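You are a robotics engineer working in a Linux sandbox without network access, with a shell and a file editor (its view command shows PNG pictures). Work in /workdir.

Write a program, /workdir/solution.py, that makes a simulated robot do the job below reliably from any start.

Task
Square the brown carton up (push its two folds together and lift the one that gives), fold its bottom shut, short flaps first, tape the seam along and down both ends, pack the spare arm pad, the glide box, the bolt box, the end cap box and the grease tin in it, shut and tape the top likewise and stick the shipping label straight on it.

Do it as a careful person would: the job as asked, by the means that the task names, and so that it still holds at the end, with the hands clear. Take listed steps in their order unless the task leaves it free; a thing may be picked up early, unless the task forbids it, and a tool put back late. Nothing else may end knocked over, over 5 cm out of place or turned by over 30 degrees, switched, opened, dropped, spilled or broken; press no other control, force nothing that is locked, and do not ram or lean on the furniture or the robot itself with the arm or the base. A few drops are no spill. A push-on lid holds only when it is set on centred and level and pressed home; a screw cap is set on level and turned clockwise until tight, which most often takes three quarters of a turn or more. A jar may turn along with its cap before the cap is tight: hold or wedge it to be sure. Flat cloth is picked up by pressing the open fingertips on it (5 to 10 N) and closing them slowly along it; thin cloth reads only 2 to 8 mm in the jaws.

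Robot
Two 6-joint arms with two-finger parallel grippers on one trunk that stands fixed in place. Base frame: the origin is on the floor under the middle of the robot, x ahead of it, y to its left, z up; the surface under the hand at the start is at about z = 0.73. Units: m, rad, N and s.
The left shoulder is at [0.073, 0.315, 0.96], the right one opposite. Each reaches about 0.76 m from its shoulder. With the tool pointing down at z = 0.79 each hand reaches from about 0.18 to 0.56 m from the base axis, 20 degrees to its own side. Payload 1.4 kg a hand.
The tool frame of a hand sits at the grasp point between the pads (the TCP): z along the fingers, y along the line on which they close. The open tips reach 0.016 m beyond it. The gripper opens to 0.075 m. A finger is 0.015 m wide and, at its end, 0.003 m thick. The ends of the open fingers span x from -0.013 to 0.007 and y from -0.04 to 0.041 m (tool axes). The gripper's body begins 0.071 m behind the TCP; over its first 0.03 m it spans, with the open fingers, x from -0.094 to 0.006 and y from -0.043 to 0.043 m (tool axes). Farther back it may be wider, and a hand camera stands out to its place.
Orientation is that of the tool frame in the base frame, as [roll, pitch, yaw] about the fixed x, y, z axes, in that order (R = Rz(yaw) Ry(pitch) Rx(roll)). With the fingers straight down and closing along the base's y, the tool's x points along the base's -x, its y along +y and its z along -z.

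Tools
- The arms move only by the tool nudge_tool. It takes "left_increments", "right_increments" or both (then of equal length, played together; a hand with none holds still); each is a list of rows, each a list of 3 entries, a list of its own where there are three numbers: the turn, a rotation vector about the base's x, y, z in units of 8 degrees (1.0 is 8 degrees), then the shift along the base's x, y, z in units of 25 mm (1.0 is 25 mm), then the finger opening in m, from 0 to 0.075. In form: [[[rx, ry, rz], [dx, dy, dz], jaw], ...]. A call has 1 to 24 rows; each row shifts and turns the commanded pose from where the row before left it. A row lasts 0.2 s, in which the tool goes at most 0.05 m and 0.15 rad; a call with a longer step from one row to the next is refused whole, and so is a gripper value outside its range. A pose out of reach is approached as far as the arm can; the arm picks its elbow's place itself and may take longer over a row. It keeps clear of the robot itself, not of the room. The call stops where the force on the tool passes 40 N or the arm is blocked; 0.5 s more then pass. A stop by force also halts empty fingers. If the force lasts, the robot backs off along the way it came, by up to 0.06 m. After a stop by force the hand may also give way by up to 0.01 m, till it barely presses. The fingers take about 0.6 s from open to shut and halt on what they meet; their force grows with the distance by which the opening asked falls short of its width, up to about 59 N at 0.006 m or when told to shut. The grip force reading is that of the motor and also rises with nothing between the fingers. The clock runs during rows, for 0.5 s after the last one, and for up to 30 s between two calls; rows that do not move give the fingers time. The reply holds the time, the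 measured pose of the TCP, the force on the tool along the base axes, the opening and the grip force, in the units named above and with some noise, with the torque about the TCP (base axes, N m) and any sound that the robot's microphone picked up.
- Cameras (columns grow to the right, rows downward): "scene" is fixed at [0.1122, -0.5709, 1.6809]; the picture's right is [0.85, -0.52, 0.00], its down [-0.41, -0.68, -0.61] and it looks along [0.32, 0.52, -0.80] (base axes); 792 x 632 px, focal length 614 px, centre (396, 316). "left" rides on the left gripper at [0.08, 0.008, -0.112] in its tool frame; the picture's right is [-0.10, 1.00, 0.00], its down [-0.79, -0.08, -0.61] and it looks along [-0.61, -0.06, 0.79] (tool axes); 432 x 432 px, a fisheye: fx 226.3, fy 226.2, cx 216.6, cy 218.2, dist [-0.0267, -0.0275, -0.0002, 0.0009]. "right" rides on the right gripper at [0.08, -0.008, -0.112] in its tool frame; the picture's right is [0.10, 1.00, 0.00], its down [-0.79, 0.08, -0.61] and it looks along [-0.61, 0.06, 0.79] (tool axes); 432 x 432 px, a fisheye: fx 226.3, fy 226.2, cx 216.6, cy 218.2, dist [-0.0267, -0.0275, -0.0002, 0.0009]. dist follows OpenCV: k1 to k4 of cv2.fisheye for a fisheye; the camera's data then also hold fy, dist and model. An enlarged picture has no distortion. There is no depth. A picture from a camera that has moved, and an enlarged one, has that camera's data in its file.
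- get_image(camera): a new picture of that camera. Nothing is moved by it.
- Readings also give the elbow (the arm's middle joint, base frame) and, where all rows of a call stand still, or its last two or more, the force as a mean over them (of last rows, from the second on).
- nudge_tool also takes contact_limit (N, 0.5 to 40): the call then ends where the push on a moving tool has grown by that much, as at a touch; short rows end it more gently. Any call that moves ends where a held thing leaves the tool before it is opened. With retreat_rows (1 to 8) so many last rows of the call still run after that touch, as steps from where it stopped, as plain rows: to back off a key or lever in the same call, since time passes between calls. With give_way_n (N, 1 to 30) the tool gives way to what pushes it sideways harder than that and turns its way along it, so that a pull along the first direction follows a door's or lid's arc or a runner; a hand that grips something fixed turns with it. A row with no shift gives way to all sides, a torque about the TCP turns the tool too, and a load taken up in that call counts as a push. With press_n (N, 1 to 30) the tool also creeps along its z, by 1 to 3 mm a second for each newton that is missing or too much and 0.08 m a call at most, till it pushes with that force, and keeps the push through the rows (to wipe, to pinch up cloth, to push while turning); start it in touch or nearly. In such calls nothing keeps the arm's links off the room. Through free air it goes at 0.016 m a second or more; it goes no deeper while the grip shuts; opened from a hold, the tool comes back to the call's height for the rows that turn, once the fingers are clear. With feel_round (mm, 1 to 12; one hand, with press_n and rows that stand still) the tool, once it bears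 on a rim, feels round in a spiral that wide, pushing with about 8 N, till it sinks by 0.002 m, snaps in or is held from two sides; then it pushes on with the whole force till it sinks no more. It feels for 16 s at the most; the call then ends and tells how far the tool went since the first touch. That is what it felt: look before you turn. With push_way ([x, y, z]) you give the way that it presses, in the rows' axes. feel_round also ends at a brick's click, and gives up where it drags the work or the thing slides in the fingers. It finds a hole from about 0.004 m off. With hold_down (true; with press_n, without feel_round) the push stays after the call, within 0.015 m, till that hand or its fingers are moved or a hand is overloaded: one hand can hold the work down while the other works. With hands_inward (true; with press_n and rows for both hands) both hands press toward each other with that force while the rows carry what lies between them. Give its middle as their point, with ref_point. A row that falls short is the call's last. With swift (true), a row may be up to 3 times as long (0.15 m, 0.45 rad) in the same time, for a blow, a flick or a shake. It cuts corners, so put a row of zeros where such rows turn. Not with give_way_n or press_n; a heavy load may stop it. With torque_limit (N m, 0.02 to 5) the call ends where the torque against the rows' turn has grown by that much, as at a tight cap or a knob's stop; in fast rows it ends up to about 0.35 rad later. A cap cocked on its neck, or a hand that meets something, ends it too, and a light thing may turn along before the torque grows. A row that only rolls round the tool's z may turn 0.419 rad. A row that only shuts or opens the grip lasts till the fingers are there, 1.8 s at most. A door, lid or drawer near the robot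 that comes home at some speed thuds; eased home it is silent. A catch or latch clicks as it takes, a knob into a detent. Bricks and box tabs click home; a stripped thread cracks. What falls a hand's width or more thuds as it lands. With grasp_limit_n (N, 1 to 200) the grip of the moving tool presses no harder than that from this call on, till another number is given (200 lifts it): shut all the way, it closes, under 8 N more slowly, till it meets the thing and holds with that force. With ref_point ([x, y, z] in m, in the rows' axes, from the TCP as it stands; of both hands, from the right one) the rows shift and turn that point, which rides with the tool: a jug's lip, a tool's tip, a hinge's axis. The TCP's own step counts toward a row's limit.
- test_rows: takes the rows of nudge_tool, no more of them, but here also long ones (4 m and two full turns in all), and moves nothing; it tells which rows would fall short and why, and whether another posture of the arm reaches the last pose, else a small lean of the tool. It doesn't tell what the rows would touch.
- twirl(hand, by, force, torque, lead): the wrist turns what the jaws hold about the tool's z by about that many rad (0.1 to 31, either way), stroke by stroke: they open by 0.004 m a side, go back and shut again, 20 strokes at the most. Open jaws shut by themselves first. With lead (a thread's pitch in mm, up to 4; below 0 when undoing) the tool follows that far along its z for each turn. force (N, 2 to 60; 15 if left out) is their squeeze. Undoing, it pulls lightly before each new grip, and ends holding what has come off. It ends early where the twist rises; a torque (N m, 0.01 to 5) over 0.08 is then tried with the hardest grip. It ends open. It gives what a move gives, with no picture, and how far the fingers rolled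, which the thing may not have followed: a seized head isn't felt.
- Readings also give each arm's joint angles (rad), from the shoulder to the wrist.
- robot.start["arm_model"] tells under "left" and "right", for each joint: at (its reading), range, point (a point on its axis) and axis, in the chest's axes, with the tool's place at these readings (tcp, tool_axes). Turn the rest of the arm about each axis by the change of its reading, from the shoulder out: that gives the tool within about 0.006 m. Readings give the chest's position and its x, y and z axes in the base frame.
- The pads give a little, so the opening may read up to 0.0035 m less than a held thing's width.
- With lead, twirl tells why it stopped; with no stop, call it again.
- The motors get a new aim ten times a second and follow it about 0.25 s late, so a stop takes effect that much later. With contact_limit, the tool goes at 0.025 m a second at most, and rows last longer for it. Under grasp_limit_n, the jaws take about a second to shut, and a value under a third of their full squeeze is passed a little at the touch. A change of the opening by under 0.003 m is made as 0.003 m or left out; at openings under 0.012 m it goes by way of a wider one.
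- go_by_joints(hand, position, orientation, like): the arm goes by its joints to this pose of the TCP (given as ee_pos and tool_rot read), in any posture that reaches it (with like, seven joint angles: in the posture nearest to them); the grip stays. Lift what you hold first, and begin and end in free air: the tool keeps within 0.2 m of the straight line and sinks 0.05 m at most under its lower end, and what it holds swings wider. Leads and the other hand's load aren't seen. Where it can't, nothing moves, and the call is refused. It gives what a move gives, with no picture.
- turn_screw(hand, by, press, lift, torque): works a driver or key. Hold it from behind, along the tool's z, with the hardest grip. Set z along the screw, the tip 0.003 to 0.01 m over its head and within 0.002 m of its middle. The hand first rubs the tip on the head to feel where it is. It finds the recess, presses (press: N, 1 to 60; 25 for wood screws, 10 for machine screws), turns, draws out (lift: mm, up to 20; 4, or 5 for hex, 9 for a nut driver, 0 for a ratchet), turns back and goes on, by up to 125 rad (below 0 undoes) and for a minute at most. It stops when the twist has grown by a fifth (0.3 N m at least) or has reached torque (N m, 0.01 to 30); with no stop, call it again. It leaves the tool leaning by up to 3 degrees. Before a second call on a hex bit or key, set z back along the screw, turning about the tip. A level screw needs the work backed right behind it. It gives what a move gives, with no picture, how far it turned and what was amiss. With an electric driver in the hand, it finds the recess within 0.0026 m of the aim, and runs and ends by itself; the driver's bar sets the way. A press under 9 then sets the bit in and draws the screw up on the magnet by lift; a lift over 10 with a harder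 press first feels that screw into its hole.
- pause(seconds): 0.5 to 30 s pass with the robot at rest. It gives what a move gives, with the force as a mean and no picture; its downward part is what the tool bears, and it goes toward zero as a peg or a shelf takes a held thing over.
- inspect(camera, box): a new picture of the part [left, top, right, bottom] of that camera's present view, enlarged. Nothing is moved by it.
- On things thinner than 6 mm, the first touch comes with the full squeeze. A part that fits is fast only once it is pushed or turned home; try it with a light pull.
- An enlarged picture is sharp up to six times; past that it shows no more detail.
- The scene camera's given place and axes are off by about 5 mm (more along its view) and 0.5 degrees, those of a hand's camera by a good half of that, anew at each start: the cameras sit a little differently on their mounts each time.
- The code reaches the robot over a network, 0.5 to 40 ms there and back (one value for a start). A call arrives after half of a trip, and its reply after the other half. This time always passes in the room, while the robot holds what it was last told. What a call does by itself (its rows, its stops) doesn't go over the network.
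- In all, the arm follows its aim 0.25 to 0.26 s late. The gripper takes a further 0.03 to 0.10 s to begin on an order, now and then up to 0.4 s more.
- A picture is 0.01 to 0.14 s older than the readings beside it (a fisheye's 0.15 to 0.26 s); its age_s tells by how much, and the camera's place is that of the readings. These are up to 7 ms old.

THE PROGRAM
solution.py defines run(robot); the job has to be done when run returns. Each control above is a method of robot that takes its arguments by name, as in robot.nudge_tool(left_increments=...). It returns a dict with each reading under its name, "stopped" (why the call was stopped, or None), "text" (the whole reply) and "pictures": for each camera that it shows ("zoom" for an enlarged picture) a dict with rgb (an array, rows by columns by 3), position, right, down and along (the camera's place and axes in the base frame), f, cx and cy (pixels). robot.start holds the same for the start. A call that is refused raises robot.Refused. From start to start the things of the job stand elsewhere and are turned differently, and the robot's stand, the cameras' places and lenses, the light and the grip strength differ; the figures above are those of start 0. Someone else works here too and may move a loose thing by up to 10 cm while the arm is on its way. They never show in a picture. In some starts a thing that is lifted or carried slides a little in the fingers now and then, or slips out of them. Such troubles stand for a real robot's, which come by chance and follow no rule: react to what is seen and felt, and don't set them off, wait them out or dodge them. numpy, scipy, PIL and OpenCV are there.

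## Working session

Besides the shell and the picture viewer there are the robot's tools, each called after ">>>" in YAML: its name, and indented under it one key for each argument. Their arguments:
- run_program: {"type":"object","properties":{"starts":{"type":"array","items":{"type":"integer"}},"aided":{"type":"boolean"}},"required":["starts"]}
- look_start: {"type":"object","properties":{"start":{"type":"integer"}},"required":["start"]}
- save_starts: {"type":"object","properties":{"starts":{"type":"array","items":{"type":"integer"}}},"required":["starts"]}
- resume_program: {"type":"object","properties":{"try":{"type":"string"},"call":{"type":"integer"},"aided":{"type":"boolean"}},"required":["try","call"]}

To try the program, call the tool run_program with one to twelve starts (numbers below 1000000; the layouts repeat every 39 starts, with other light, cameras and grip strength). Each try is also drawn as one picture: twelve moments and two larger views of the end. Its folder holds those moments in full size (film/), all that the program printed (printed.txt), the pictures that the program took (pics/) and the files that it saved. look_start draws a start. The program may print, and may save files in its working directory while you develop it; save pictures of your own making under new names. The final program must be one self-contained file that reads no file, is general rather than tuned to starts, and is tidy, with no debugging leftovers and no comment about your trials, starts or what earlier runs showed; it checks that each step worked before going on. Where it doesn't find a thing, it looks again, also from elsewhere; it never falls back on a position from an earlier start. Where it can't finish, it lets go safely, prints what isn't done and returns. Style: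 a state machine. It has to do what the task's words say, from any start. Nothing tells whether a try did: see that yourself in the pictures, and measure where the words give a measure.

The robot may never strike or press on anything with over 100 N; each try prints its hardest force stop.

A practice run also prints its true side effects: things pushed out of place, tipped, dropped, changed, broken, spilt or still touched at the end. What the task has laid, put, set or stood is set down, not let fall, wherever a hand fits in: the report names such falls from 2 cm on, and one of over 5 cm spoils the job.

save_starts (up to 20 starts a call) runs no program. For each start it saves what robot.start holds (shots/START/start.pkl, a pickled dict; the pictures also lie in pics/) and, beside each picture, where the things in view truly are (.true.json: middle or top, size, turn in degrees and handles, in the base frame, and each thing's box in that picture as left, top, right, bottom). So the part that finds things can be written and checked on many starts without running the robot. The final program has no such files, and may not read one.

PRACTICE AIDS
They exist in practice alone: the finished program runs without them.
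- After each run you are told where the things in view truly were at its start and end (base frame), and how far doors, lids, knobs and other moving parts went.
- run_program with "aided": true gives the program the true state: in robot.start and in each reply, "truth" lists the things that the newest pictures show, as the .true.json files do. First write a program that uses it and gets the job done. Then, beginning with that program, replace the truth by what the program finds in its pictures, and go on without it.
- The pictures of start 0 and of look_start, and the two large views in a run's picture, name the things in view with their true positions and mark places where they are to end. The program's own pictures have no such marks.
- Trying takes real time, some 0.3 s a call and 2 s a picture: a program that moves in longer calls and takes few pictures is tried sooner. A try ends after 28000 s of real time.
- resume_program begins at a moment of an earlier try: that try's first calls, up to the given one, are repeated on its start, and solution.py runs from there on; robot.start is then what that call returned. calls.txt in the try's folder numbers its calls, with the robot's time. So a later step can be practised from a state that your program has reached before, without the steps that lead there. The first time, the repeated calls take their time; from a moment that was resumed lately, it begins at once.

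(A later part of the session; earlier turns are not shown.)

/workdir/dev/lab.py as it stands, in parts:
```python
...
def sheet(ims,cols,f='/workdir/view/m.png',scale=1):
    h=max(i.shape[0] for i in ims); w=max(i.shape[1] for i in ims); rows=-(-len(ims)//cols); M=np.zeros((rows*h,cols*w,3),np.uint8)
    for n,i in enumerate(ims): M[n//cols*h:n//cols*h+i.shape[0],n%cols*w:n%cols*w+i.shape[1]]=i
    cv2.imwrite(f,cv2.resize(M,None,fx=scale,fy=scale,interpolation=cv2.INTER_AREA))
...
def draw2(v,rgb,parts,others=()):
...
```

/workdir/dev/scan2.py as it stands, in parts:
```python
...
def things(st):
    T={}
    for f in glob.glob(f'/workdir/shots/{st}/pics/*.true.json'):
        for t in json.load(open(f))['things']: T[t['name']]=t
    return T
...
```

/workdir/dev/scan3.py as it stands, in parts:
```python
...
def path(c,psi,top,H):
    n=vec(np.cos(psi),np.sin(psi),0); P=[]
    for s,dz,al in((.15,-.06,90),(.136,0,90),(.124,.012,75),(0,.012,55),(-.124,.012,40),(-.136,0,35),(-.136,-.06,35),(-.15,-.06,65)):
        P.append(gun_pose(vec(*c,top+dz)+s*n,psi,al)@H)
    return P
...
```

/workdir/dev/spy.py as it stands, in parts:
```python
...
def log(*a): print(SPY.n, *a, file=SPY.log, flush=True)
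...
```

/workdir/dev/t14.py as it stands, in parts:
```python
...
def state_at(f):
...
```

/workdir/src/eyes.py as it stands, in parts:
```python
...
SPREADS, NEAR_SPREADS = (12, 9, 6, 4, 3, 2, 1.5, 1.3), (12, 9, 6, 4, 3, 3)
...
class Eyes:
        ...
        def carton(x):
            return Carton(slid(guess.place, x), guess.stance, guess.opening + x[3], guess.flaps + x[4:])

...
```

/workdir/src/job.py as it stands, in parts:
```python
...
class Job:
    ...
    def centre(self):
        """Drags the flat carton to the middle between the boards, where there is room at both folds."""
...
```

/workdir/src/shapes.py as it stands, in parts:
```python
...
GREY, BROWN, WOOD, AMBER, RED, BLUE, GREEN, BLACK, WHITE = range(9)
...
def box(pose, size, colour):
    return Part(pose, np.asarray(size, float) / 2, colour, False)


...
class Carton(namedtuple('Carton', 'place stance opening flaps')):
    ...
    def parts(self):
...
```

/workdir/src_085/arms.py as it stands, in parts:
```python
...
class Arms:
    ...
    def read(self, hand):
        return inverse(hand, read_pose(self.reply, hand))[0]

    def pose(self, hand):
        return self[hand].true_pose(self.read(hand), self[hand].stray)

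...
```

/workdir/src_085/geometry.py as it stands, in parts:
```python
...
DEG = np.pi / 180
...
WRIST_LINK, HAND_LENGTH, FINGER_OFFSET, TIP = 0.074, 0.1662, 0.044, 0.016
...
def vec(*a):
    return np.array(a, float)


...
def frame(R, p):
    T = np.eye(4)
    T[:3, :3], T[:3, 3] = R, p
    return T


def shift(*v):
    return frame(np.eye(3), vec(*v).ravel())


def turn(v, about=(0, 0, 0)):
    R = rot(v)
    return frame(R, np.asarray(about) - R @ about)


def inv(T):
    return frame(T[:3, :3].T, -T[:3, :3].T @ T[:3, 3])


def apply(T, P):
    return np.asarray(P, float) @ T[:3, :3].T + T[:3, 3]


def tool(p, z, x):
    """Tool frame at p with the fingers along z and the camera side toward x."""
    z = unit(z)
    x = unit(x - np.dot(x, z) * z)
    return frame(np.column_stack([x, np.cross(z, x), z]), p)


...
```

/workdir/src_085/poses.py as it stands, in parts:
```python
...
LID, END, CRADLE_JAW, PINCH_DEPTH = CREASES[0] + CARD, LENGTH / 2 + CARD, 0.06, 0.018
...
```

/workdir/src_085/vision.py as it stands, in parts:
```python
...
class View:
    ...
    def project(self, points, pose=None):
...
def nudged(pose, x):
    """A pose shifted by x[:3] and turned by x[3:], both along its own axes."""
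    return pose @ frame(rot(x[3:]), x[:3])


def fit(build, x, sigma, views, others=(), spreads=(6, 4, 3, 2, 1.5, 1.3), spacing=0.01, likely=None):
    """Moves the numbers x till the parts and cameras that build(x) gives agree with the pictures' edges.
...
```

View /workdir/view/m.png

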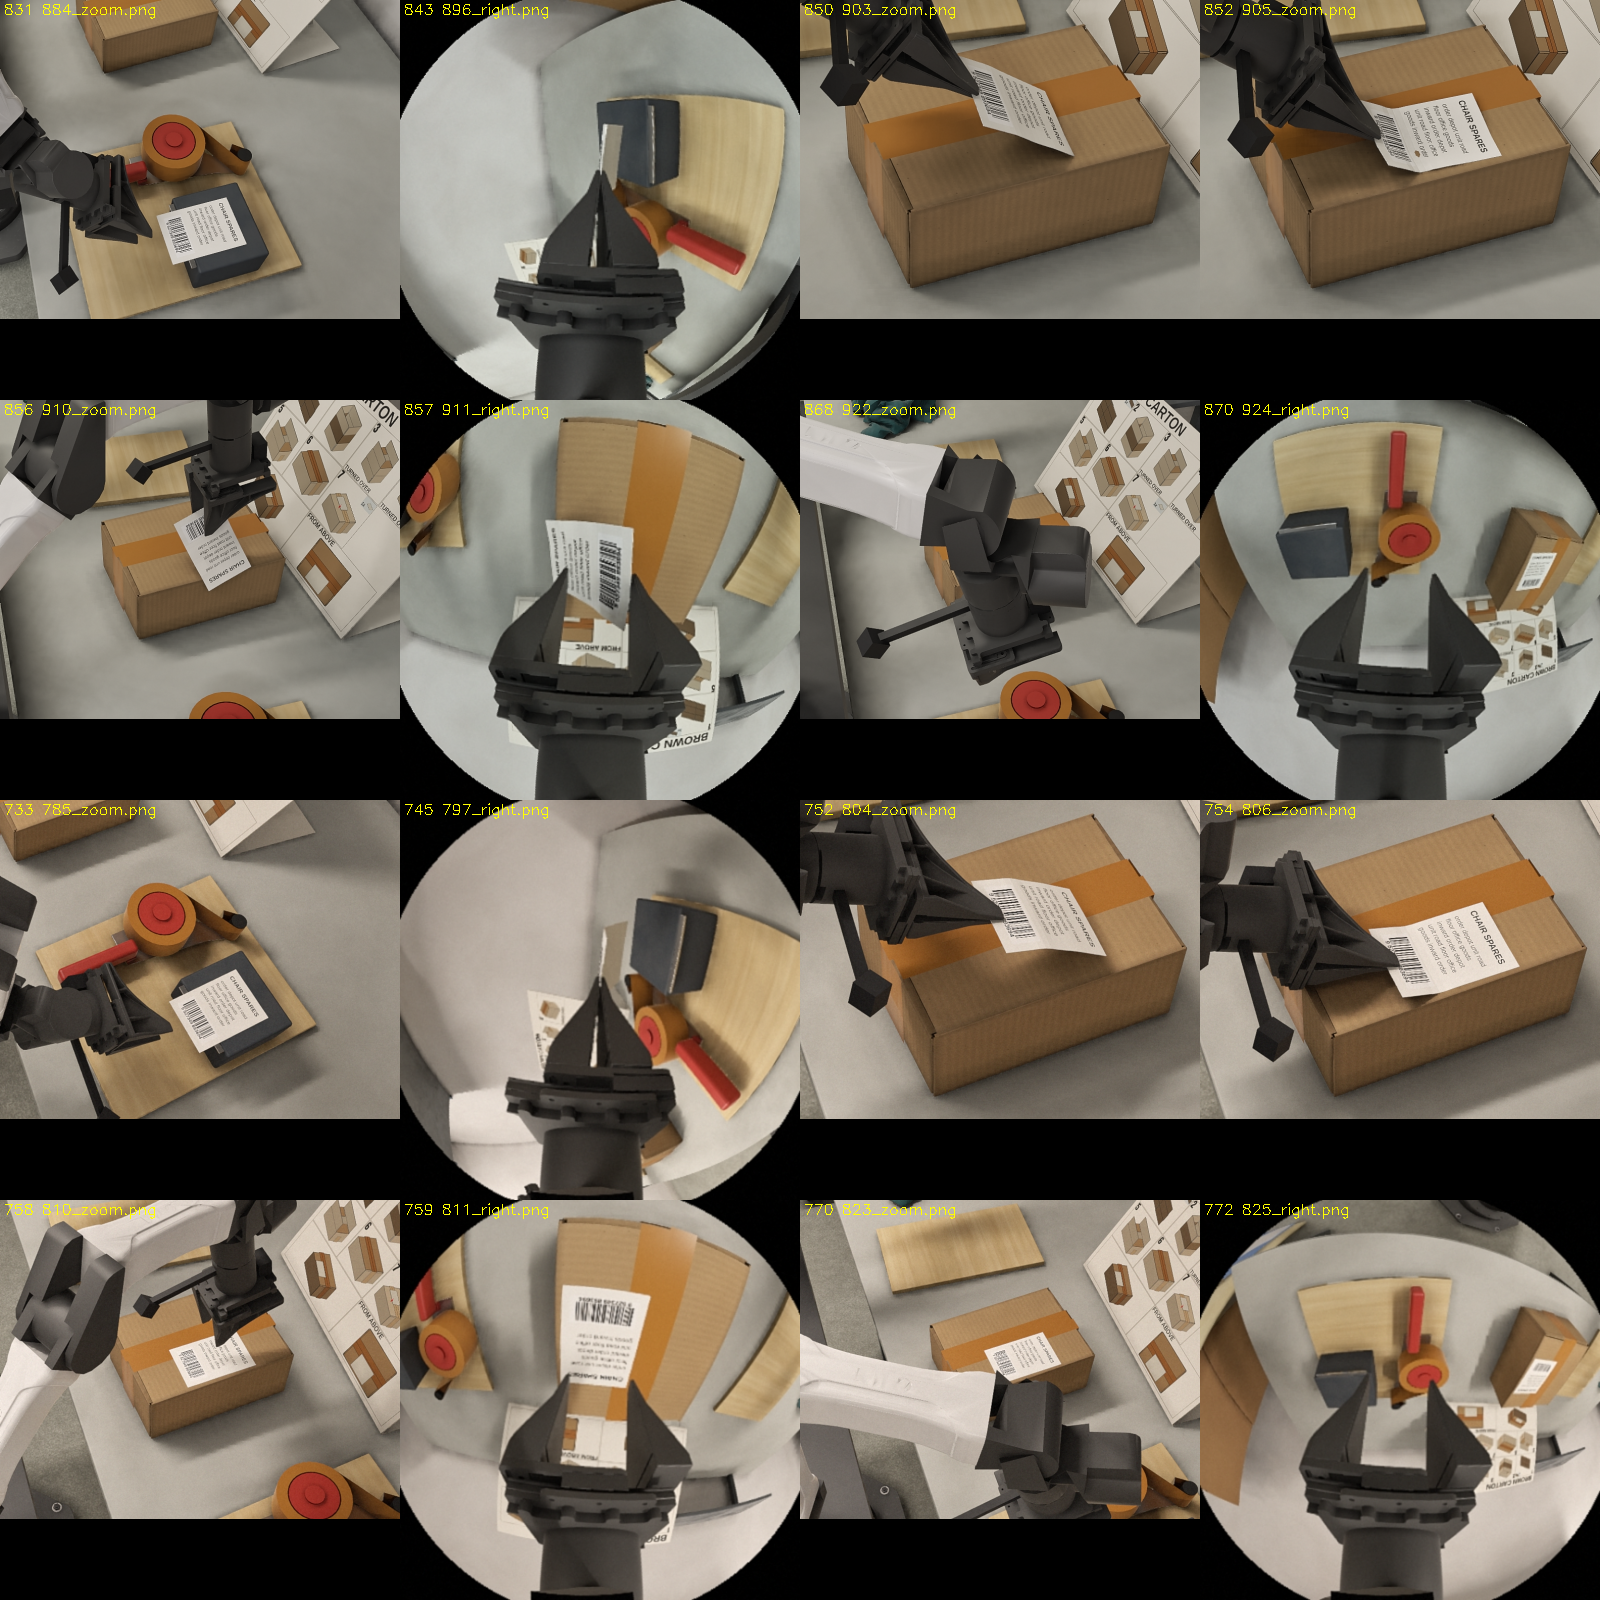

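```bash
cd /workdir; cat dev/t30.py | head -40; sed -n 1,66p src/shapes.py; sed -n 128,227p src/vision.py; grep -n "def poke" -A8 src/*.py; grep -n "def tool" -A8 src/*.py
```

```text
exec(open('/workdir/dev/lab.py').read())
np.set_printoptions(precision=3,suppress=True,linewidth=200)
def job_at(run,state):
    st=pickle.load(open(f'/workdir/runs/{run}/marks.pkl','rb'))[state]; j=Job(Fake(int(run.split('start')[1])%39))
    j.__dict__.update(st['job']); j.eyes.__dict__.update(st['eyes']); j.eyes.carton=Carton(*st['carton']); j.eyes.leaflet=[Part(*p) for p in st['leaflet']]
    for h in HANDS: j.arms[h].__dict__.update(st['arms'][h]); j.arms[h].held=st['held'][h] and Held(*st['held'][h])
    j.arms.reply=st['reply']; return j
if __name__=='__main__':
  for run in ('081_start7','081_start0','081_start1','081_start2','081_start13','081_start18'):
    j=job_at(run,'stand_up'); c=j.eyes.carton; print(run,c.place[:2,3],heading(c.place)/DEG,c.opening/DEG)
    for h in HANDS:
        a=j.arms[h]
        for T in (raised(pinch(h,c.middle(),c.opening,26,-0.018),0.04),pinch(h,c.middle(),c.opening,26,-0.008),pinch(h,c.middle(),c.opening,26)):
            q,m=a.angles(T); B=a.balls(q,0.04); g=[clearance(B[i:i+1],TRUNK) for i in range(UPPER_BALLS,len(B))]; i=int(np.argmin(g))+UPPER_BALLS
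            print('  ',h,'m %.2f'%m,q,'gap %.0f'%(min(g)*1000),i,B[i],'self %.0f'%(1000*ball_gap(B[:UPPER_BALLS],B[ARM_BALLS:])))


# ---------------------------------------------------------------- the things, as boxes and discs

TABLE, BOARD = 0.73, 0.012
LENGTH, WIDTH, CARD, FLAP, SLOT = 0.24, 0.17, 0.004, 0.086, 0.007
CREASES = (0.051, 0.047)
ROLLER, ROLLER_RADIUS = vec(0.1415, -0.0505, 0.002), 0.012
GREY, BROWN, WOOD, AMBER, RED, BLUE, GREEN, BLACK, WHITE = range(9)
LYING, ON_FLAPS, ON_BOTTOM = range(3)

Part = namedtuple('Part', 'pose half colour disc')


def box(pose, size, colour):
    return Part(pose, np.asarray(size, float) / 2, colour, False)


def disc(pose, diameter, height, colour):
    return Part(pose, vec(diameter, diameter, height) / 2, colour, True)


def placed(pose, parts):
    return [part._replace(pose=pose @ part.pose) for part in parts]


def level(x, y, yaw, z=TABLE):
    return frame(rot(yaw * Z), (x, y, z))


def heading(pose):
    return np.arctan2(pose[1, 0], pose[0, 0])


def slid(pose, x):
    """A pose shifted by x[:2] on the table and turned by x[2] about its own upright."""
    return shift(x[0], x[1], 0) @ turn(x[2] * Z, pose[:3, 3]) @ pose


def within(base, size, pose):
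    """Whether a pose lies over a rectangle of this size round a base."""
    return (np.abs(apply(inv(base), pose[:3, 3])[:2]) < np.divide(size, 2)).all()


# Each thing's frame lies under it, on what it stands on; the gun's lies in its middle, with x toward its nose.
SHAPES = {
    'order board': [box(shift(0, 0, BOARD / 2), (0.34, 0.2, BOARD), WOOD)],
    'packing board': [box(shift(0, 0, BOARD / 2), (0.34, 0.28, BOARD), WOOD)],
    'spare arm pad': [box(shift(0, 0, 0.012), (0.158, 0.047, 0.023), BLACK)],
    'glide box': [box(shift(0, 0, 0.019), (0.075, 0.05, 0.038), BLUE)],
    'bolt box': [box(shift(0, 0, 0.015), (0.06, 0.04, 0.03), RED)],
    'end cap box': [box(shift(0, 0, 0.017), (0.055, 0.04, 0.034), AMBER)],
    'grease tin': [disc(shift(0, 0, 0.015), 0.052, 0.03, GREEN)],
    'feeder': [box(shift(0, 0, 0.037), (0.106, 0.119, 0.074), BLACK)],
    'label': [box(np.eye(4), (0.114, 0.076, 0.001), WHITE)],
    'gun': [disc(shift(0.036, 0.0095, 0.002), 0.107, 0.047, AMBER), disc(shift(0.036, 0.0095, 0.006), 0.072, 0.04, RED),
            box(shift(-0.089, -0.016, 0.001), (0.125, 0.02, 0.027), RED), disc(shift(ROLLER), 0.024, 0.047, AMBER),
            disc(shift(ROLLER + 0.001 * Z), 0.022, 0.05, BLACK),
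            box(shift(0.1137, 0.0007, 0.002) @ turn(-49.6 * DEG * Z), (0.114, 0.001, 0.047), AMBER)],
}
GUN_HEIGHT, LABEL_ON_FEEDER = 0.029, shift(-0.031, 0, 0.075)
# The leaflet leans back from its lower edge. Its white is too like the table's grey, so it is found by its drawings.
LEAFLET = placed(turn(-60 * DEG * Y), [box(shift(0.15, 0, -0.002), (0.3, 0.42, 0.004), WHITE)])
DRAWINGS = placed(turn(-60 * DEG * Y), [disc(shift(up, y, 0), 0.064, 0.001, BROWN) for up, row in (
    (0.225, (0.152, 0.052, -0.05, -0.15)), (0.134, (0.152, 0.052, -0.05)), (0.047, (0.104, -0.099))) for y in row])


def likeness(tints, colour):
    """How like a colour (or one colour for each row) these balanced tints are, from 0 to 1."""
    off = (tints - COLOURS[colour]) / STRAY[colour]
    off[..., 2] *= np.where(off[..., 2] < 0, SHADE[colour], 1)
    return np.exp(-(off ** 2).sum(-1) / 2)


def linear(tints):
    """Tints as amounts of light, which mix evenly across an edge; brightness counts less than hue."""
    return np.exp(tints[..., 2:]) * np.concatenate([np.exp(tints[..., :2]) - 1, 0 * tints[..., 2:] + 0.25], -1)


class Outline:
    """The edges of some parts that show from a place, with the colours that belong on their two sides."""

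    def __init__(self, origin, focal, parts, others, spacing):
        found = [edge_points(part, spacing) for part in parts]
        self.owner = np.concatenate([np.full(len(points), i) for i, (points, _) in enumerate(found)])
        self.local, ways = (np.vstack(column) for column in zip(*found))
        self.ways = np.einsum('nij,nj->ni', np.array([part.pose[:3, :3] for part in parts])[self.owner], ways)
        rays = self.points(parts) - origin
        distance = np.linalg.norm(rays, axis=1)
        rays /= distance[:, None]
        self.across = np.cross(rays, self.ways)
        self.across /= np.linalg.norm(self.across, axis=1)[:, None] + 1e-9
        fan = np.vstack([rays + pixels / focal * self.across for pixels in (0, -1.6, 1.6)])
        depth, colour, face = (a.reshape(3, -1, *a.shape[1:]) for a in cast(parts + others, origin, fan))
        self.sides = colour[1:].T
        crease = np.abs((face[1] * face[2]).sum(1)) < 0.9
        leap = np.abs(depth[1] - depth[2]) > 0.12 * distance
        self.keep((depth[0] > distance - 0.0015) & ((colour[1] != colour[2]) | crease | leap))

    def keep(self, chosen):
        for name in ('owner', 'local', 'ways', 'across', 'sides'):
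            setattr(self, name, getattr(self, name)[chosen])

    def points(self, parts):
        poses = np.array([part.pose for part in parts])[self.owner]
        return np.einsum('nij,nj->ni', poses[:, :3, :3], self.local) + poses[:, :3, 3]

    def lay_on(self, view, pose, parts):
        """Keeps what the picture can show, and gives its pixels and their normals."""
        self.keep(view.sample(view.project(self.points(parts), pose))[1])
        points = self.points(parts)
        pixels = view.project(points, pose)
        along = view.project(points + 0.002 * self.ways, pose) - pixels
        return pixels, along[:, ::-1] * [-1, 1] / (np.linalg.norm(along, axis=1)[:, None] + 1e-9)


def match(view, pixels, normals, sides, spread):
    """For each edge point: how far along its normal the picture has such an edge, and how sure that is."""
    reach = int(2.5 * spread) + 1
    steps = np.arange(-reach - 3, reach + 4.0)
    tints, free = view.sample(pixels[:, None] + steps[:, None] * normals[:, None])
    before, after = (tints[:, :-6] + tints[:, 1:-5]) / 2, (tints[:, 6:] + tints[:, 5:-1]) / 2
    fits = likeness(before, sides[:, :1]) * likeness(after, sides[:, 1:])
    contrast = linear(COLOURS[sides[:, 1]]) - linear(COLOURS[sides[:, 0]])
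    size, values = (contrast ** 2).sum(1)[:, None], linear(tints)
    slope = np.where(size > 0, ((values[:, 2:] - values[:, :-2]) @ contrast[:, :, None])[..., 0] / (size + 1e-9),
                     2.5 * np.abs(tints[:, 2:, 2] - tints[:, :-2, 2]))
    low, middle, high = slope[:, 1:-3], slope[:, 2:-2], slope[:, 3:-1]
    peak = (middle >= low) & (middle > high) & free[:, :-6] & free[:, 6:]
    offsets = steps[3:-3] + (high - low) / np.maximum(2 * (2 * middle - low - high), 1e-6) * peak
    score = peak * np.sqrt(fits) * np.clip(middle / 0.25, 0, 1) ** 2 * np.exp(-offsets ** 2 / (2 * spread ** 2))
    best = np.arange(len(score)), score.argmax(1)
    return offsets[best], score[best] / (score.sum(1) + 0.08)


def nudged(pose, x):
    """A pose shifted by x[:3] and turned by x[3:], both along its own axes."""
    return pose @ frame(rot(x[3:]), x[:3])


def fit(build, x, sigma, views, others=(), spreads=(6, 4, 3, 2, 1.5, 1.3), spacing=0.01, likely=None):
    """Moves the numbers x till the parts and cameras that build(x) gives agree with the pictures' edges.

    Returns them, and the share of the outline that was met."""
    likely, x, sigma = (np.array(a, float) for a in (x if likely is None else likely, x, sigma))
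    for spread in spreads:
        parts, poses = build(x)
        tried = [build(x + 1e-3 * step) for step in np.diag(sigma)]
        rows = []
        for i, view in enumerate(views):
            outline = Outline(poses[i][:3, 3], view.focal[0], parts, list(others), spacing)
            pixels, normals = outline.lay_on(view, poses[i], parts)
            slopes = [((view.project(outline.points(p), c[i]) - pixels) * normals).sum(1) * 1e3 for p, c in tried]
            rows.append(np.column_stack([*slopes, *match(view, pixels, normals, outline.sides, spread), np.full(len(pixels), view.trust)]))
        rows = np.vstack(rows)
        slopes, (offset, sure, trust) = rows[:, :-3], rows[:, -3:].T
        step = np.zeros(len(x))
        for width in (2 * spread, spread, 0.6 * spread, 0.6 * spread):
            weight = trust * sure / (1 + ((offset - slopes @ step) / width) ** 2) ** 2 / (1 + spread) ** 2
            firmness = (slopes.T * weight) @ slopes + np.eye(len(x))
            step = np.linalg.solve(firmness, slopes.T @ (weight * offset) - (x - likely) / sigma)
        x = x + step * sigma
    met = (sure > 0.4) & (np.abs(offset - slopes @ step) < 1.15 * spreads[-1])
    return x, met.sum() / (len(met) + 5)


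src/geometry.py:115:def poke(p, z, x=-X):
src/geometry.py-116-    """Tool frame with the fingertips at p."""
src/geometry.py-117-    return tool(np.asarray(p) - TIP * unit(z), z, x)
src/geometry.py-118-
src/geometry.py-119-
src/geometry.py-120-def raised(pose, height):
src/geometry.py-121-    return shift(0, 0, height) @ pose
src/geometry.py:60:def tool(p, z, x):
src/geometry.py-61-    """Tool frame at p with the fingers along z and the camera side toward x."""
src/geometry.py-62-    z = unit(z)
src/geometry.py-63-    x = unit(x - np.dot(x, z) * z)
src/geometry.py-64-    return frame(np.column_stack([x, np.cross(z, x), z]), p)
src/geometry.py-65-
src/geometry.py-66-
src/geometry.py-67-def blend(A, B, s):
src/geometry.py-68-    return frame(rot(s * rotvec(B[:3, :3] @ A[:3, :3].T)) @ A[:3, :3], A[:3, 3] + s * (B[:3, 3] - A[:3, 3]))
```

```bash
cd /workdir; cat dev/t14.py | head -30; cat dev/o; ls runs/086_start4/ | grep -i "n07[34]"; sed -n 1,200p dev/spy.py | grep -n "def \|pickle"
```

```text
exec(open('/workdir/dev/lab.py').read())
def note(tag,met=None,**k): METS.append(np.round(met,2))
def state_at(f):
  R=os.path.dirname(f)+'/'; n=int(R.split('start')[1][:-1]); d=pickle.load(open(f,'rb')); st=d['state']
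  j=Job(Fake(n%39 if n%39<20 else 0)); E=j.eyes; E.__dict__.update(st['eyes']); E.carton=Carton(*st['carton'])
  for h in HANDS: j.arms[h].__dict__.update(st['arms'][h]); j.arms[h].held=st['held'][h] and Held(*st['held'][h])
  js=[(g,json.load(open(g))) for g in sorted(glob.glob(R+'pics/*.json')) if 'true' not in g]; V=[]
  cs=[int(l.split()[0]) for l in open(R+'calls.txt') if l.split()[0].isdigit() and l.split()[3] in('get_image','inspect')]; ns=sorted(int(os.path.basename(g).split('_')[0]) for g,_ in js); PICNO=dict(zip(cs[::-1],ns[::-1]))
  for cam,call,meta,reply in d['views']:
    g=min(js,key=lambda g:1e-7*abs(int(os.path.basename(g[0]).split('_')[0])-PICNO.get(call,0))+np.abs(np.subtract(g[1]['position'],meta['position'])).sum()+abs(g[1]['f']-meta['f'])+abs(g[1]['cx']-meta['cx'])+abs(g[1]['age_s']-meta['age_s']))[0]
    rgb=cv2.imread(g[:-5]+'.png')[:,:,::-1]; j.arms.reply=dict(reply); V.append(E.view_of(cam,dict(meta,rgb=rgb))); V[-1].rgb=rgb
  return j,V,st
if __name__=='__main__':
 for f in sorted(glob.glob('/workdir/runs/0[67][1689]*/n*_carton.pkl'))[int(sys.argv[1])::2]:
  st=pickle.load(open(f,'rb'))['state']; c=Carton(*st['carton'])
  if c.stance!=ON_FLAPS or c.flaps[1]<1 or len(pickle.load(open(f,'rb'))['views'])<3 or st['held']['right']: continue
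  j,V,st=state_at(f); METS=[]; t=time.time(); long=c.flaps[0]>0.15 or c.flaps[2]>0.15
  if long: j.eyes.carton=c._replace(flaps=vec(50,90,50,90)*DEG)
  a=j.eyes.find_flaps(V,[0,2] if long else [1,3],(10,30,50) if long else (10,50,90))
  print(f[14:-11],'LS'[1-long],(j.eyes.carton.flaps/DEG).round(),'true',[round(st['box'][2].get((w,-1),-99)) for w in WALLS],*METS,'%.1fs'%(time.time()-t),flush=True)
#!/usr/bin/env python3
# o size cols RUN/nNNNN[:plain] ...: what was found, over the pictures of a note
__name__='x'
exec(open('/workdir/dev/t14.py').read())
ims=[]; s=int(sys.argv[1])
for a in sys.argv[3:]:
    a,_,o=a.partition(':'); f=sorted(glob.glob('/workdir/runs/'+a+'*.pkl'))[-1]; j,V,st=state_at(f); d=pickle.load(open(f,'rb'))
    name=d['thing'][0] if d['thing'] else 'carton'
    parts=[] if 'p' in o else placed(d['thing'][1],SHAPES[name]) if d['thing'] else Carton(*d['found']).parts()
    for k,v in enumerate(V):
        if any(c.isdigit() for c in o) and str(k) not in o: continue
        im=draw2(v,v.rgb,parts,j.eyes.parts(name)); ims.append(cv2.resize(im,None,fx=s/max(im.shape),fy=s/max(im.shape),interpolation=cv2.INTER_AREA))
sheet(ims,int(sys.argv[2]))
n0731_find.pkl
n0734_find.pkl
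n0748_carton.pkl
3:import pickle, time, base64
6:    def __init__(s, robot):
10:    def take(s, r):
14:    def __getattr__(s, name):
15:        def call(**kw):
23:def log(*a): print(SPY.n, *a, file=SPY.log, flush=True)
24:def fmt(v):
29:def true_text():
34:def state_of():
38:def restore(j, st):
41:def note(tag, views=None, carton=None, thing=None, **kw):
55:        pickle.dump(dict(state=state_of(), found=carton and tuple(carton), thing=thing, views=[(v.camera, v.call, v.meta, v.reply) for v in views]), open('n%04d_%s.pkl' % (SPY.n, tag.replace(' ', '_')), 'wb'))
56:def say(tag, *hands):
61:def peek(tag, radius=0.27):
65:def mark(state):
66:    SPY.marks[state] = pickle.loads(pickle.dumps(dict(state_of(), state=state))); pickle.dump(SPY.marks, open('marks.pkl', 'wb')); log('== %s t=%.0f' % (state, SPY.clock), *(['rss', __import__('resource').getrusage(0).ru_maxrss // 1024] if state in ('turn_gun', None) else []))
69:def view_of(self, camera, picture):
73:def spy(job, state):
80:def eyes_init(self, robot, arms):
84:def guarded(f):
85:    def g(*a, **k):
93:def true_roller(centre):
```

```bash
cd /workdir; cat > dev/t40.py <<'E'
__name__='x'
exec(open('/workdir/dev/t14.py').read())
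np.set_printoptions(precision=1,suppress=True,linewidth=200)
PANEL=0.038
def label_parts(near,bends):
    poses=[near@shift(-PANEL*X), near@turn(bends[0]*Y)]
    poses.append(poses[1]@shift(PANEL*X)@turn(bends[1]*Y))
    return [box(p@shift(PANEL/2*X),(PANEL,0.076,0.001),WHITE) for p in poses]
ims=[]
for R in sorted(glob.glob('/workdir/runs/08[356]_start*')):
    L=open(R+'/log.txt').read().split('\n'); k=[i for i,l in enumerate(L) if 'left on the feeder' in l]
    if not k: continue
    n=int(L[k[-1]+1].split()[0]); f=R+'/n%04d_carton.pkl'%n
    if not os.path.exists(f): continue
    j,V,st=state_at(f); T=j.arms.pose('right'); lab=j.eyes.things['label']
    spot=j.eyes.carton.centre()@shift(-0.044,0,LID)@turn(-np.pi/2*Z)
    z=spot[:3,:3].T@T[:3,2]; slope=-np.arcsin(z[2]); yaw=np.arctan2(z[1],z[0])
    tip=apply(T,TIP*Z); near=frame(T[:3,:3]@inv(tool(0*X,X,-Y))[:3,:3],tip)@turn(-yaw*Z)@shift(0.02*np.cos(slope),0,0)
    x,met=fit(lambda x:(label_parts(nudged(near,x),x[6:]),[v.pose for v in V]),vec(0,0,0,0,0,0,.2,.1),(0.008,0.008,0.003,0.03,0.05,0.15,0.3,0.3),V,j.eyes.parts('label'),SPREADS,0.006)
    N=nudged(near,x); rel=inv(spot)@N
    print(R[14:],'slope %.0f yaw %.0f'%(slope/DEG,yaw/DEG),'met %.2f'%met,x[:3]*1000,x[3:]/DEG,'hinge axis',rel[:3,1]/DEG, [l for l in L if 'find' in l and 'label' in l][-1][:90])
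    if len(ims)<12:
      for v in V:
        im=draw2(v,v.rgb,label_parts(N,x[6:]),j.eyes.parts('label')); c=v.project(N[:3,3])[0].astype(int); r=130 if v.camera=='scene' else 90
        ims.append(cv2.resize(cv2.getRectSubPix(im,(2*r,2*r),tuple(map(float,c))),(380,380)))
sheet(ims,4)
E
python3 dev/t40.py
```

```text
Traceback (most recent call last):
  File "/workdir/dev/t40.py", line 19, in <module>
    x,met=fit(lambda x:(label_parts(nudged(near,x),x[6:]),[v.pose for v in V]),vec(0,0,0,0,0,0,.2,.1),(0.008,0.008,0.003,0.03,0.05,0.15,0.3,0.3),V,j.eyes.parts('label'),SPREADS,0.006)
          ~~~^^^^^^^^^^^^^^^^^^^^^^^^^^^^^^^^^^^^^^^^^^^^^^^^^^^^^^^^^^^^^^^^^^^^^^^^^^^^^^^^^^^^^^^^^^^^^^^^^^^^^^^^^^^^^^^^^^^^^^^^^^^^^^^^^^^^^^^^^^^^^^^^^^^^^^^^^^^^^^^^^^^^^^^^^^
  File "/workdir/src/vision.py", line 208, in fit
    parts, poses = build(x)
                   ~~~~~^^^
  File "/workdir/dev/t40.py", line 19, in <lambda>
    x,met=fit(lambda x:(label_parts(nudged(near,x),x[6:]),[v.pose for v in V]),vec(0,0,0,0,0,0,.2,.1),(0.008,0.008,0.003,0.03,0.05,0.15,0.3,0.3),V,j.eyes.parts('label'),SPREADS,0.006)
                                    ~~~~~~^^^^^^^^
  File "/workdir/src/vision.py", line 199, in nudged
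    return pose @ frame(rot(x[3:]), x[:3])
                        ~~~^^^^^^^
  File "/workdir/src/geometry.py", line 30, in rot
    return cv2.Rodrigues(np.asarray(v, float))[0]
           ~~~~~~~~~~~~~^^^^^^^^^^^^^^^^^^^^^^
cv2.error: OpenCV(4.12.0) /io/opencv/modules/calib3d/src/calibration_base.cpp:131: error: (-2:Unspecified error) in function 'void cv::Rodrigues(cv::InputArray, cv::OutputArray, cv::OutputArray)'
> Input matrix must be 1x3 or 3x1 for a rotation vector, or 3x3 for a rotation matrix:
>     '((srcSz == Size(3, 1) || srcSz == Size(1, 3)) && srccn == 1) || (srcSz == Size(1, 1) && srccn == 3) || (srcSz == Size(3, 3) && srccn == 1)'
> where
>     'srcSz' is [1 x 5]
```

View /workdir/view/m.png

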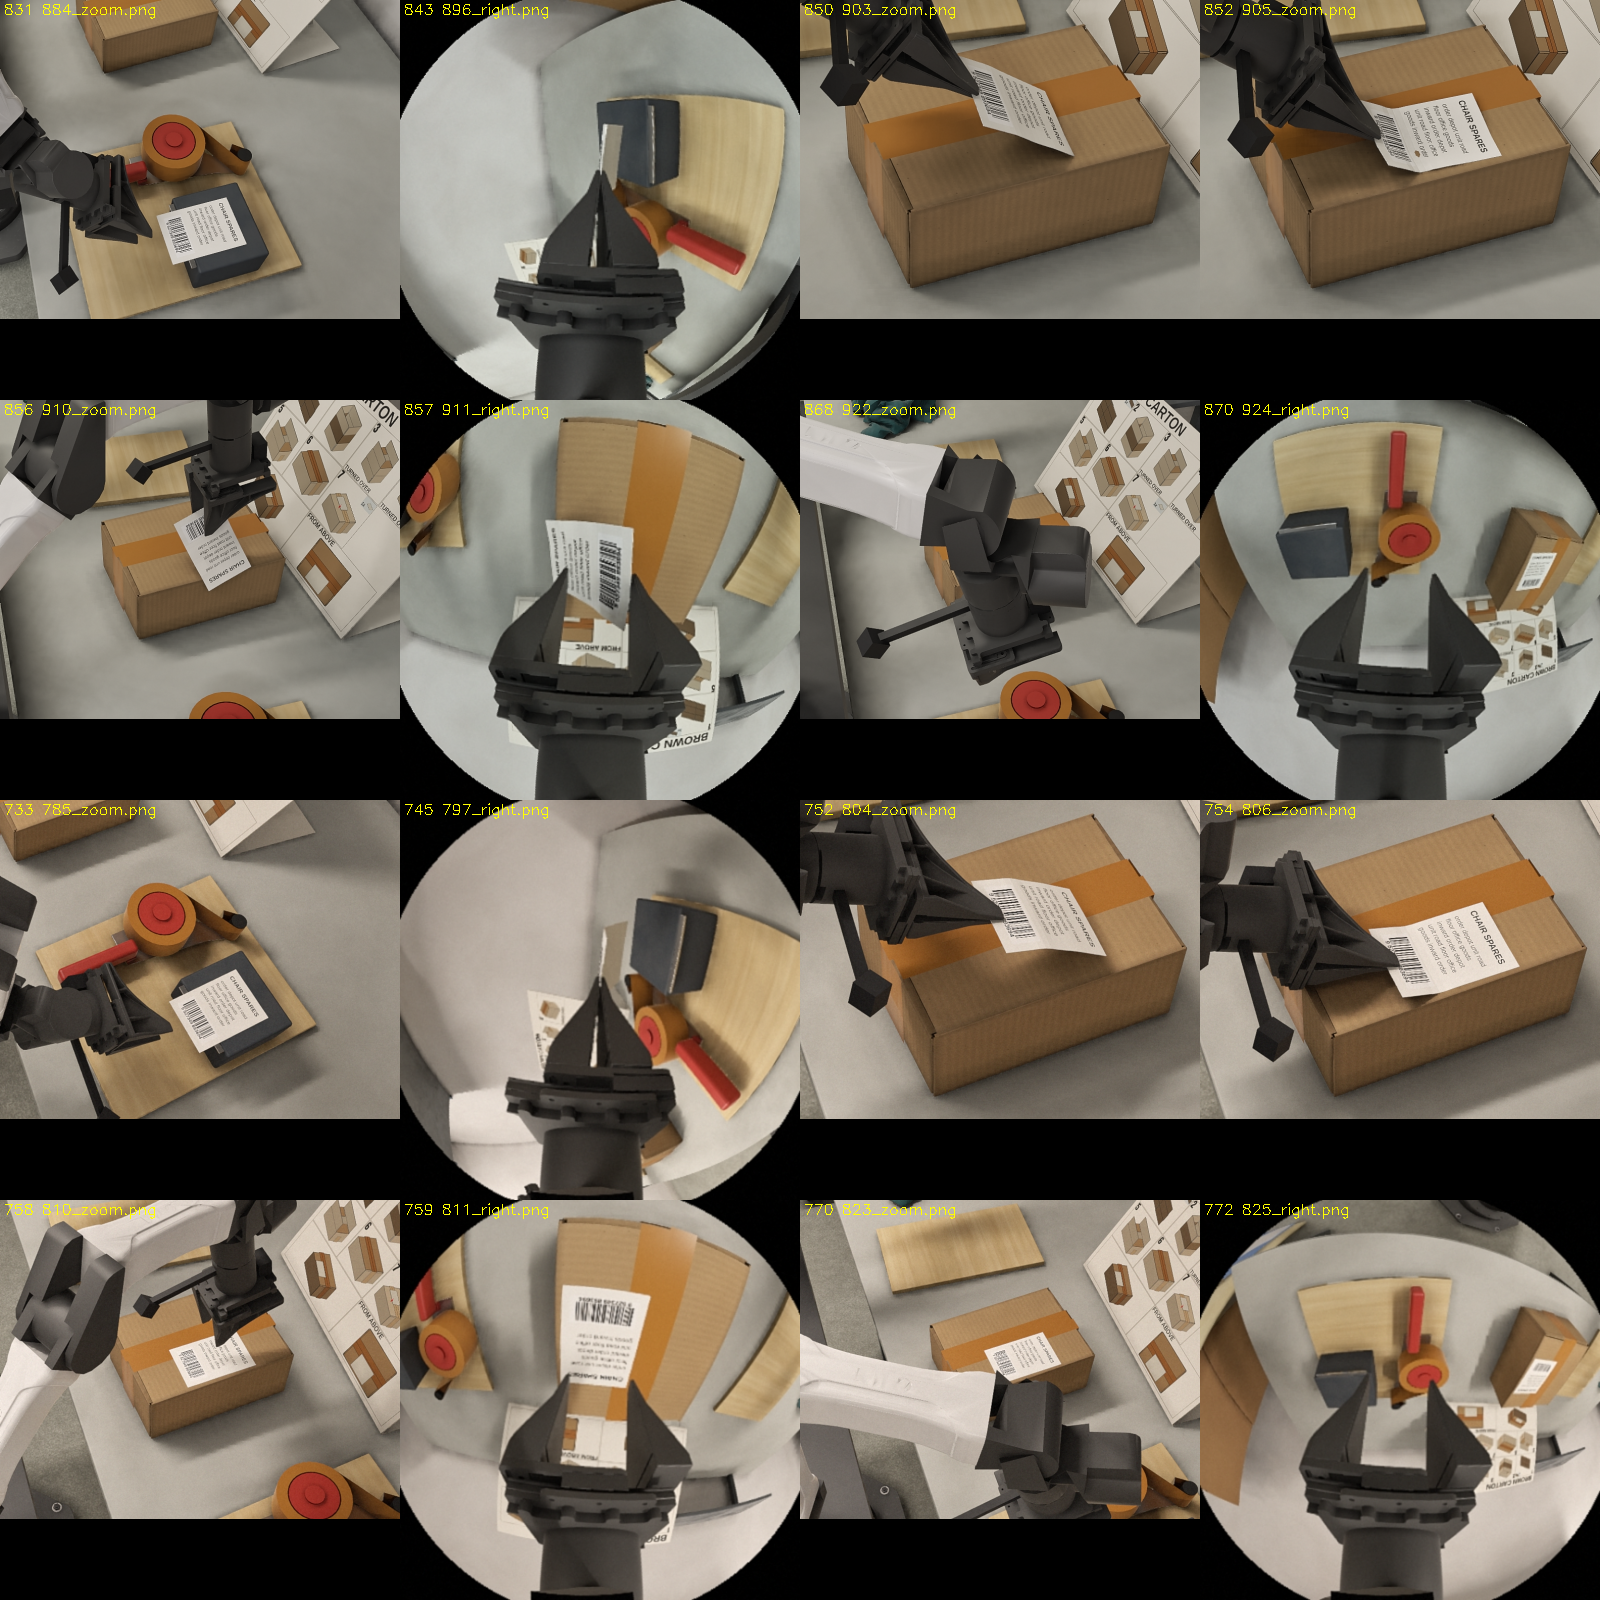

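```bash
cd /workdir; sed -i 's/nudged(near,x)/nudged(near,x[:6])/g' dev/t40.py; python3 dev/t40.py
```

```text
083_start19 slope 20 yaw -16 met 0.66 [ 0.4  3.  -0.4] [-0.2  1.  -0.9 14.2  2.5] hinge axis [ 1.6 57.1  4.8] 751 find met [0.36 0.43] label at 0.485 0.002 0.836 11 err 1.1 2.7 0.7 mm -0.3 deg
083_start9 slope 28 yaw 0 met 0.39 [-4.7  3.8 -0.5] [-0.   0.6  7.8  5.3  1.5] hinge axis [-7.2 56.8  3.1] 778 find met [0.45 0.44] label at 0.477 0.006 0.839 8 err 4.1 6.2 3.9 mm 0.1 deg
085_start17 slope 28 yaw 0 met 0.34 [-0.7 -2.   0.3] [ 0.1  1.4 -1.8  2.6 -1.1] hinge axis [ 1.6 57.3 -1. ] 763 find met [0.61] label at 0.485 -0.026 0.837 10 err -1.5 0.7 1.6 mm -0.2 deg
085_start5 slope 19 yaw -7 met 0.63 [-3.   1.9  0.8] [-0.3  1.1 -0.8 13.5  3.9] hinge axis [ 1.2 57.2  2.3] 786 find met [0.52] label at 0.478 -0.087 0.837 2 err -1.0 -0.0 2.0 mm -0.8 deg
086_start11 slope 20 yaw -8 met 0.43 [  2.9 -13.4   5.6] [-0.3  2.2  4.2 12.9  9.3] hinge axis [-3.6 57.1  3.7] 761 find met [0.39 0.39] label at 0.479 -0.099 0.838 2 err -1.3 2.4 2.7 mm -0.4 deg
086_start4 slope 20 yaw -8 met 0.48 [ 0.1 -6.7  3.5] [-0.6  1.2 -0.1 14.   4.4] hinge axis [ 0.3 57.3  1.9] 759 find met [0.62] label at 0.480 -0.097 0.838 2 err -1.1 -0.3 3.0 mm -0.2 deg
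086_start42 slope 20 yaw -16 met 0.64 [ 1.7  5.5 -0. ] [ 0.2  0.3  1.2 12.1  5.6] hinge axis [-0.3 57.   5.5] 786 find met [0.41 0.41] label at 0.482 -0.045 0.837 6 err 0.4 -0.3 2.2 mm -0.6 deg
086_start51 slope 36 yaw -15 met 0.29 [ 0.4 -2.   0.1] [-0.1 -0.3 -0.3 10.1  5.1] hinge axis [ 3.1 56.5  8.8] 912 find met [0.06 0.18] label at 0.700 -0.172 0.838 56 err 252.3 -93.0 -108.0 mm -35.6 de
086_start55 slope 21 yaw -15 met 0.45 [-2.3 -0.1 -0.1] [-0.1  1.   1.4 16.4  2.5] hinge axis [-0.  56.9  6.8] 1274 find met [0.60] label at 0.465 -0.108 0.837 3 err -0.8 -1.3 2.4 mm -0.8 deg
086_start7 slope 37 yaw -16 met 0.42 [0.3 0.1 0.5] [-0.1  0.1 -0.5  8.3  6. ] hinge axis [ 3.2 56.5  9. ] 857 find met [0.12 0.30] label at 0.505 -0.095 0.838 -85 err 7.8 25.4 -34.0 mm -7.6 deg
086_start8 slope 20 yaw -16 met 0.32 [ 1.  -0.2 -0.1] [-0.   0.3  1.7 14.5  2.9] hinge axis [-0.8 57.   5.7] 822 find met [0.64] label at 0.479 -0.094 0.836 3 err -0.4 0.2 1.4 mm -0.4 deg
```

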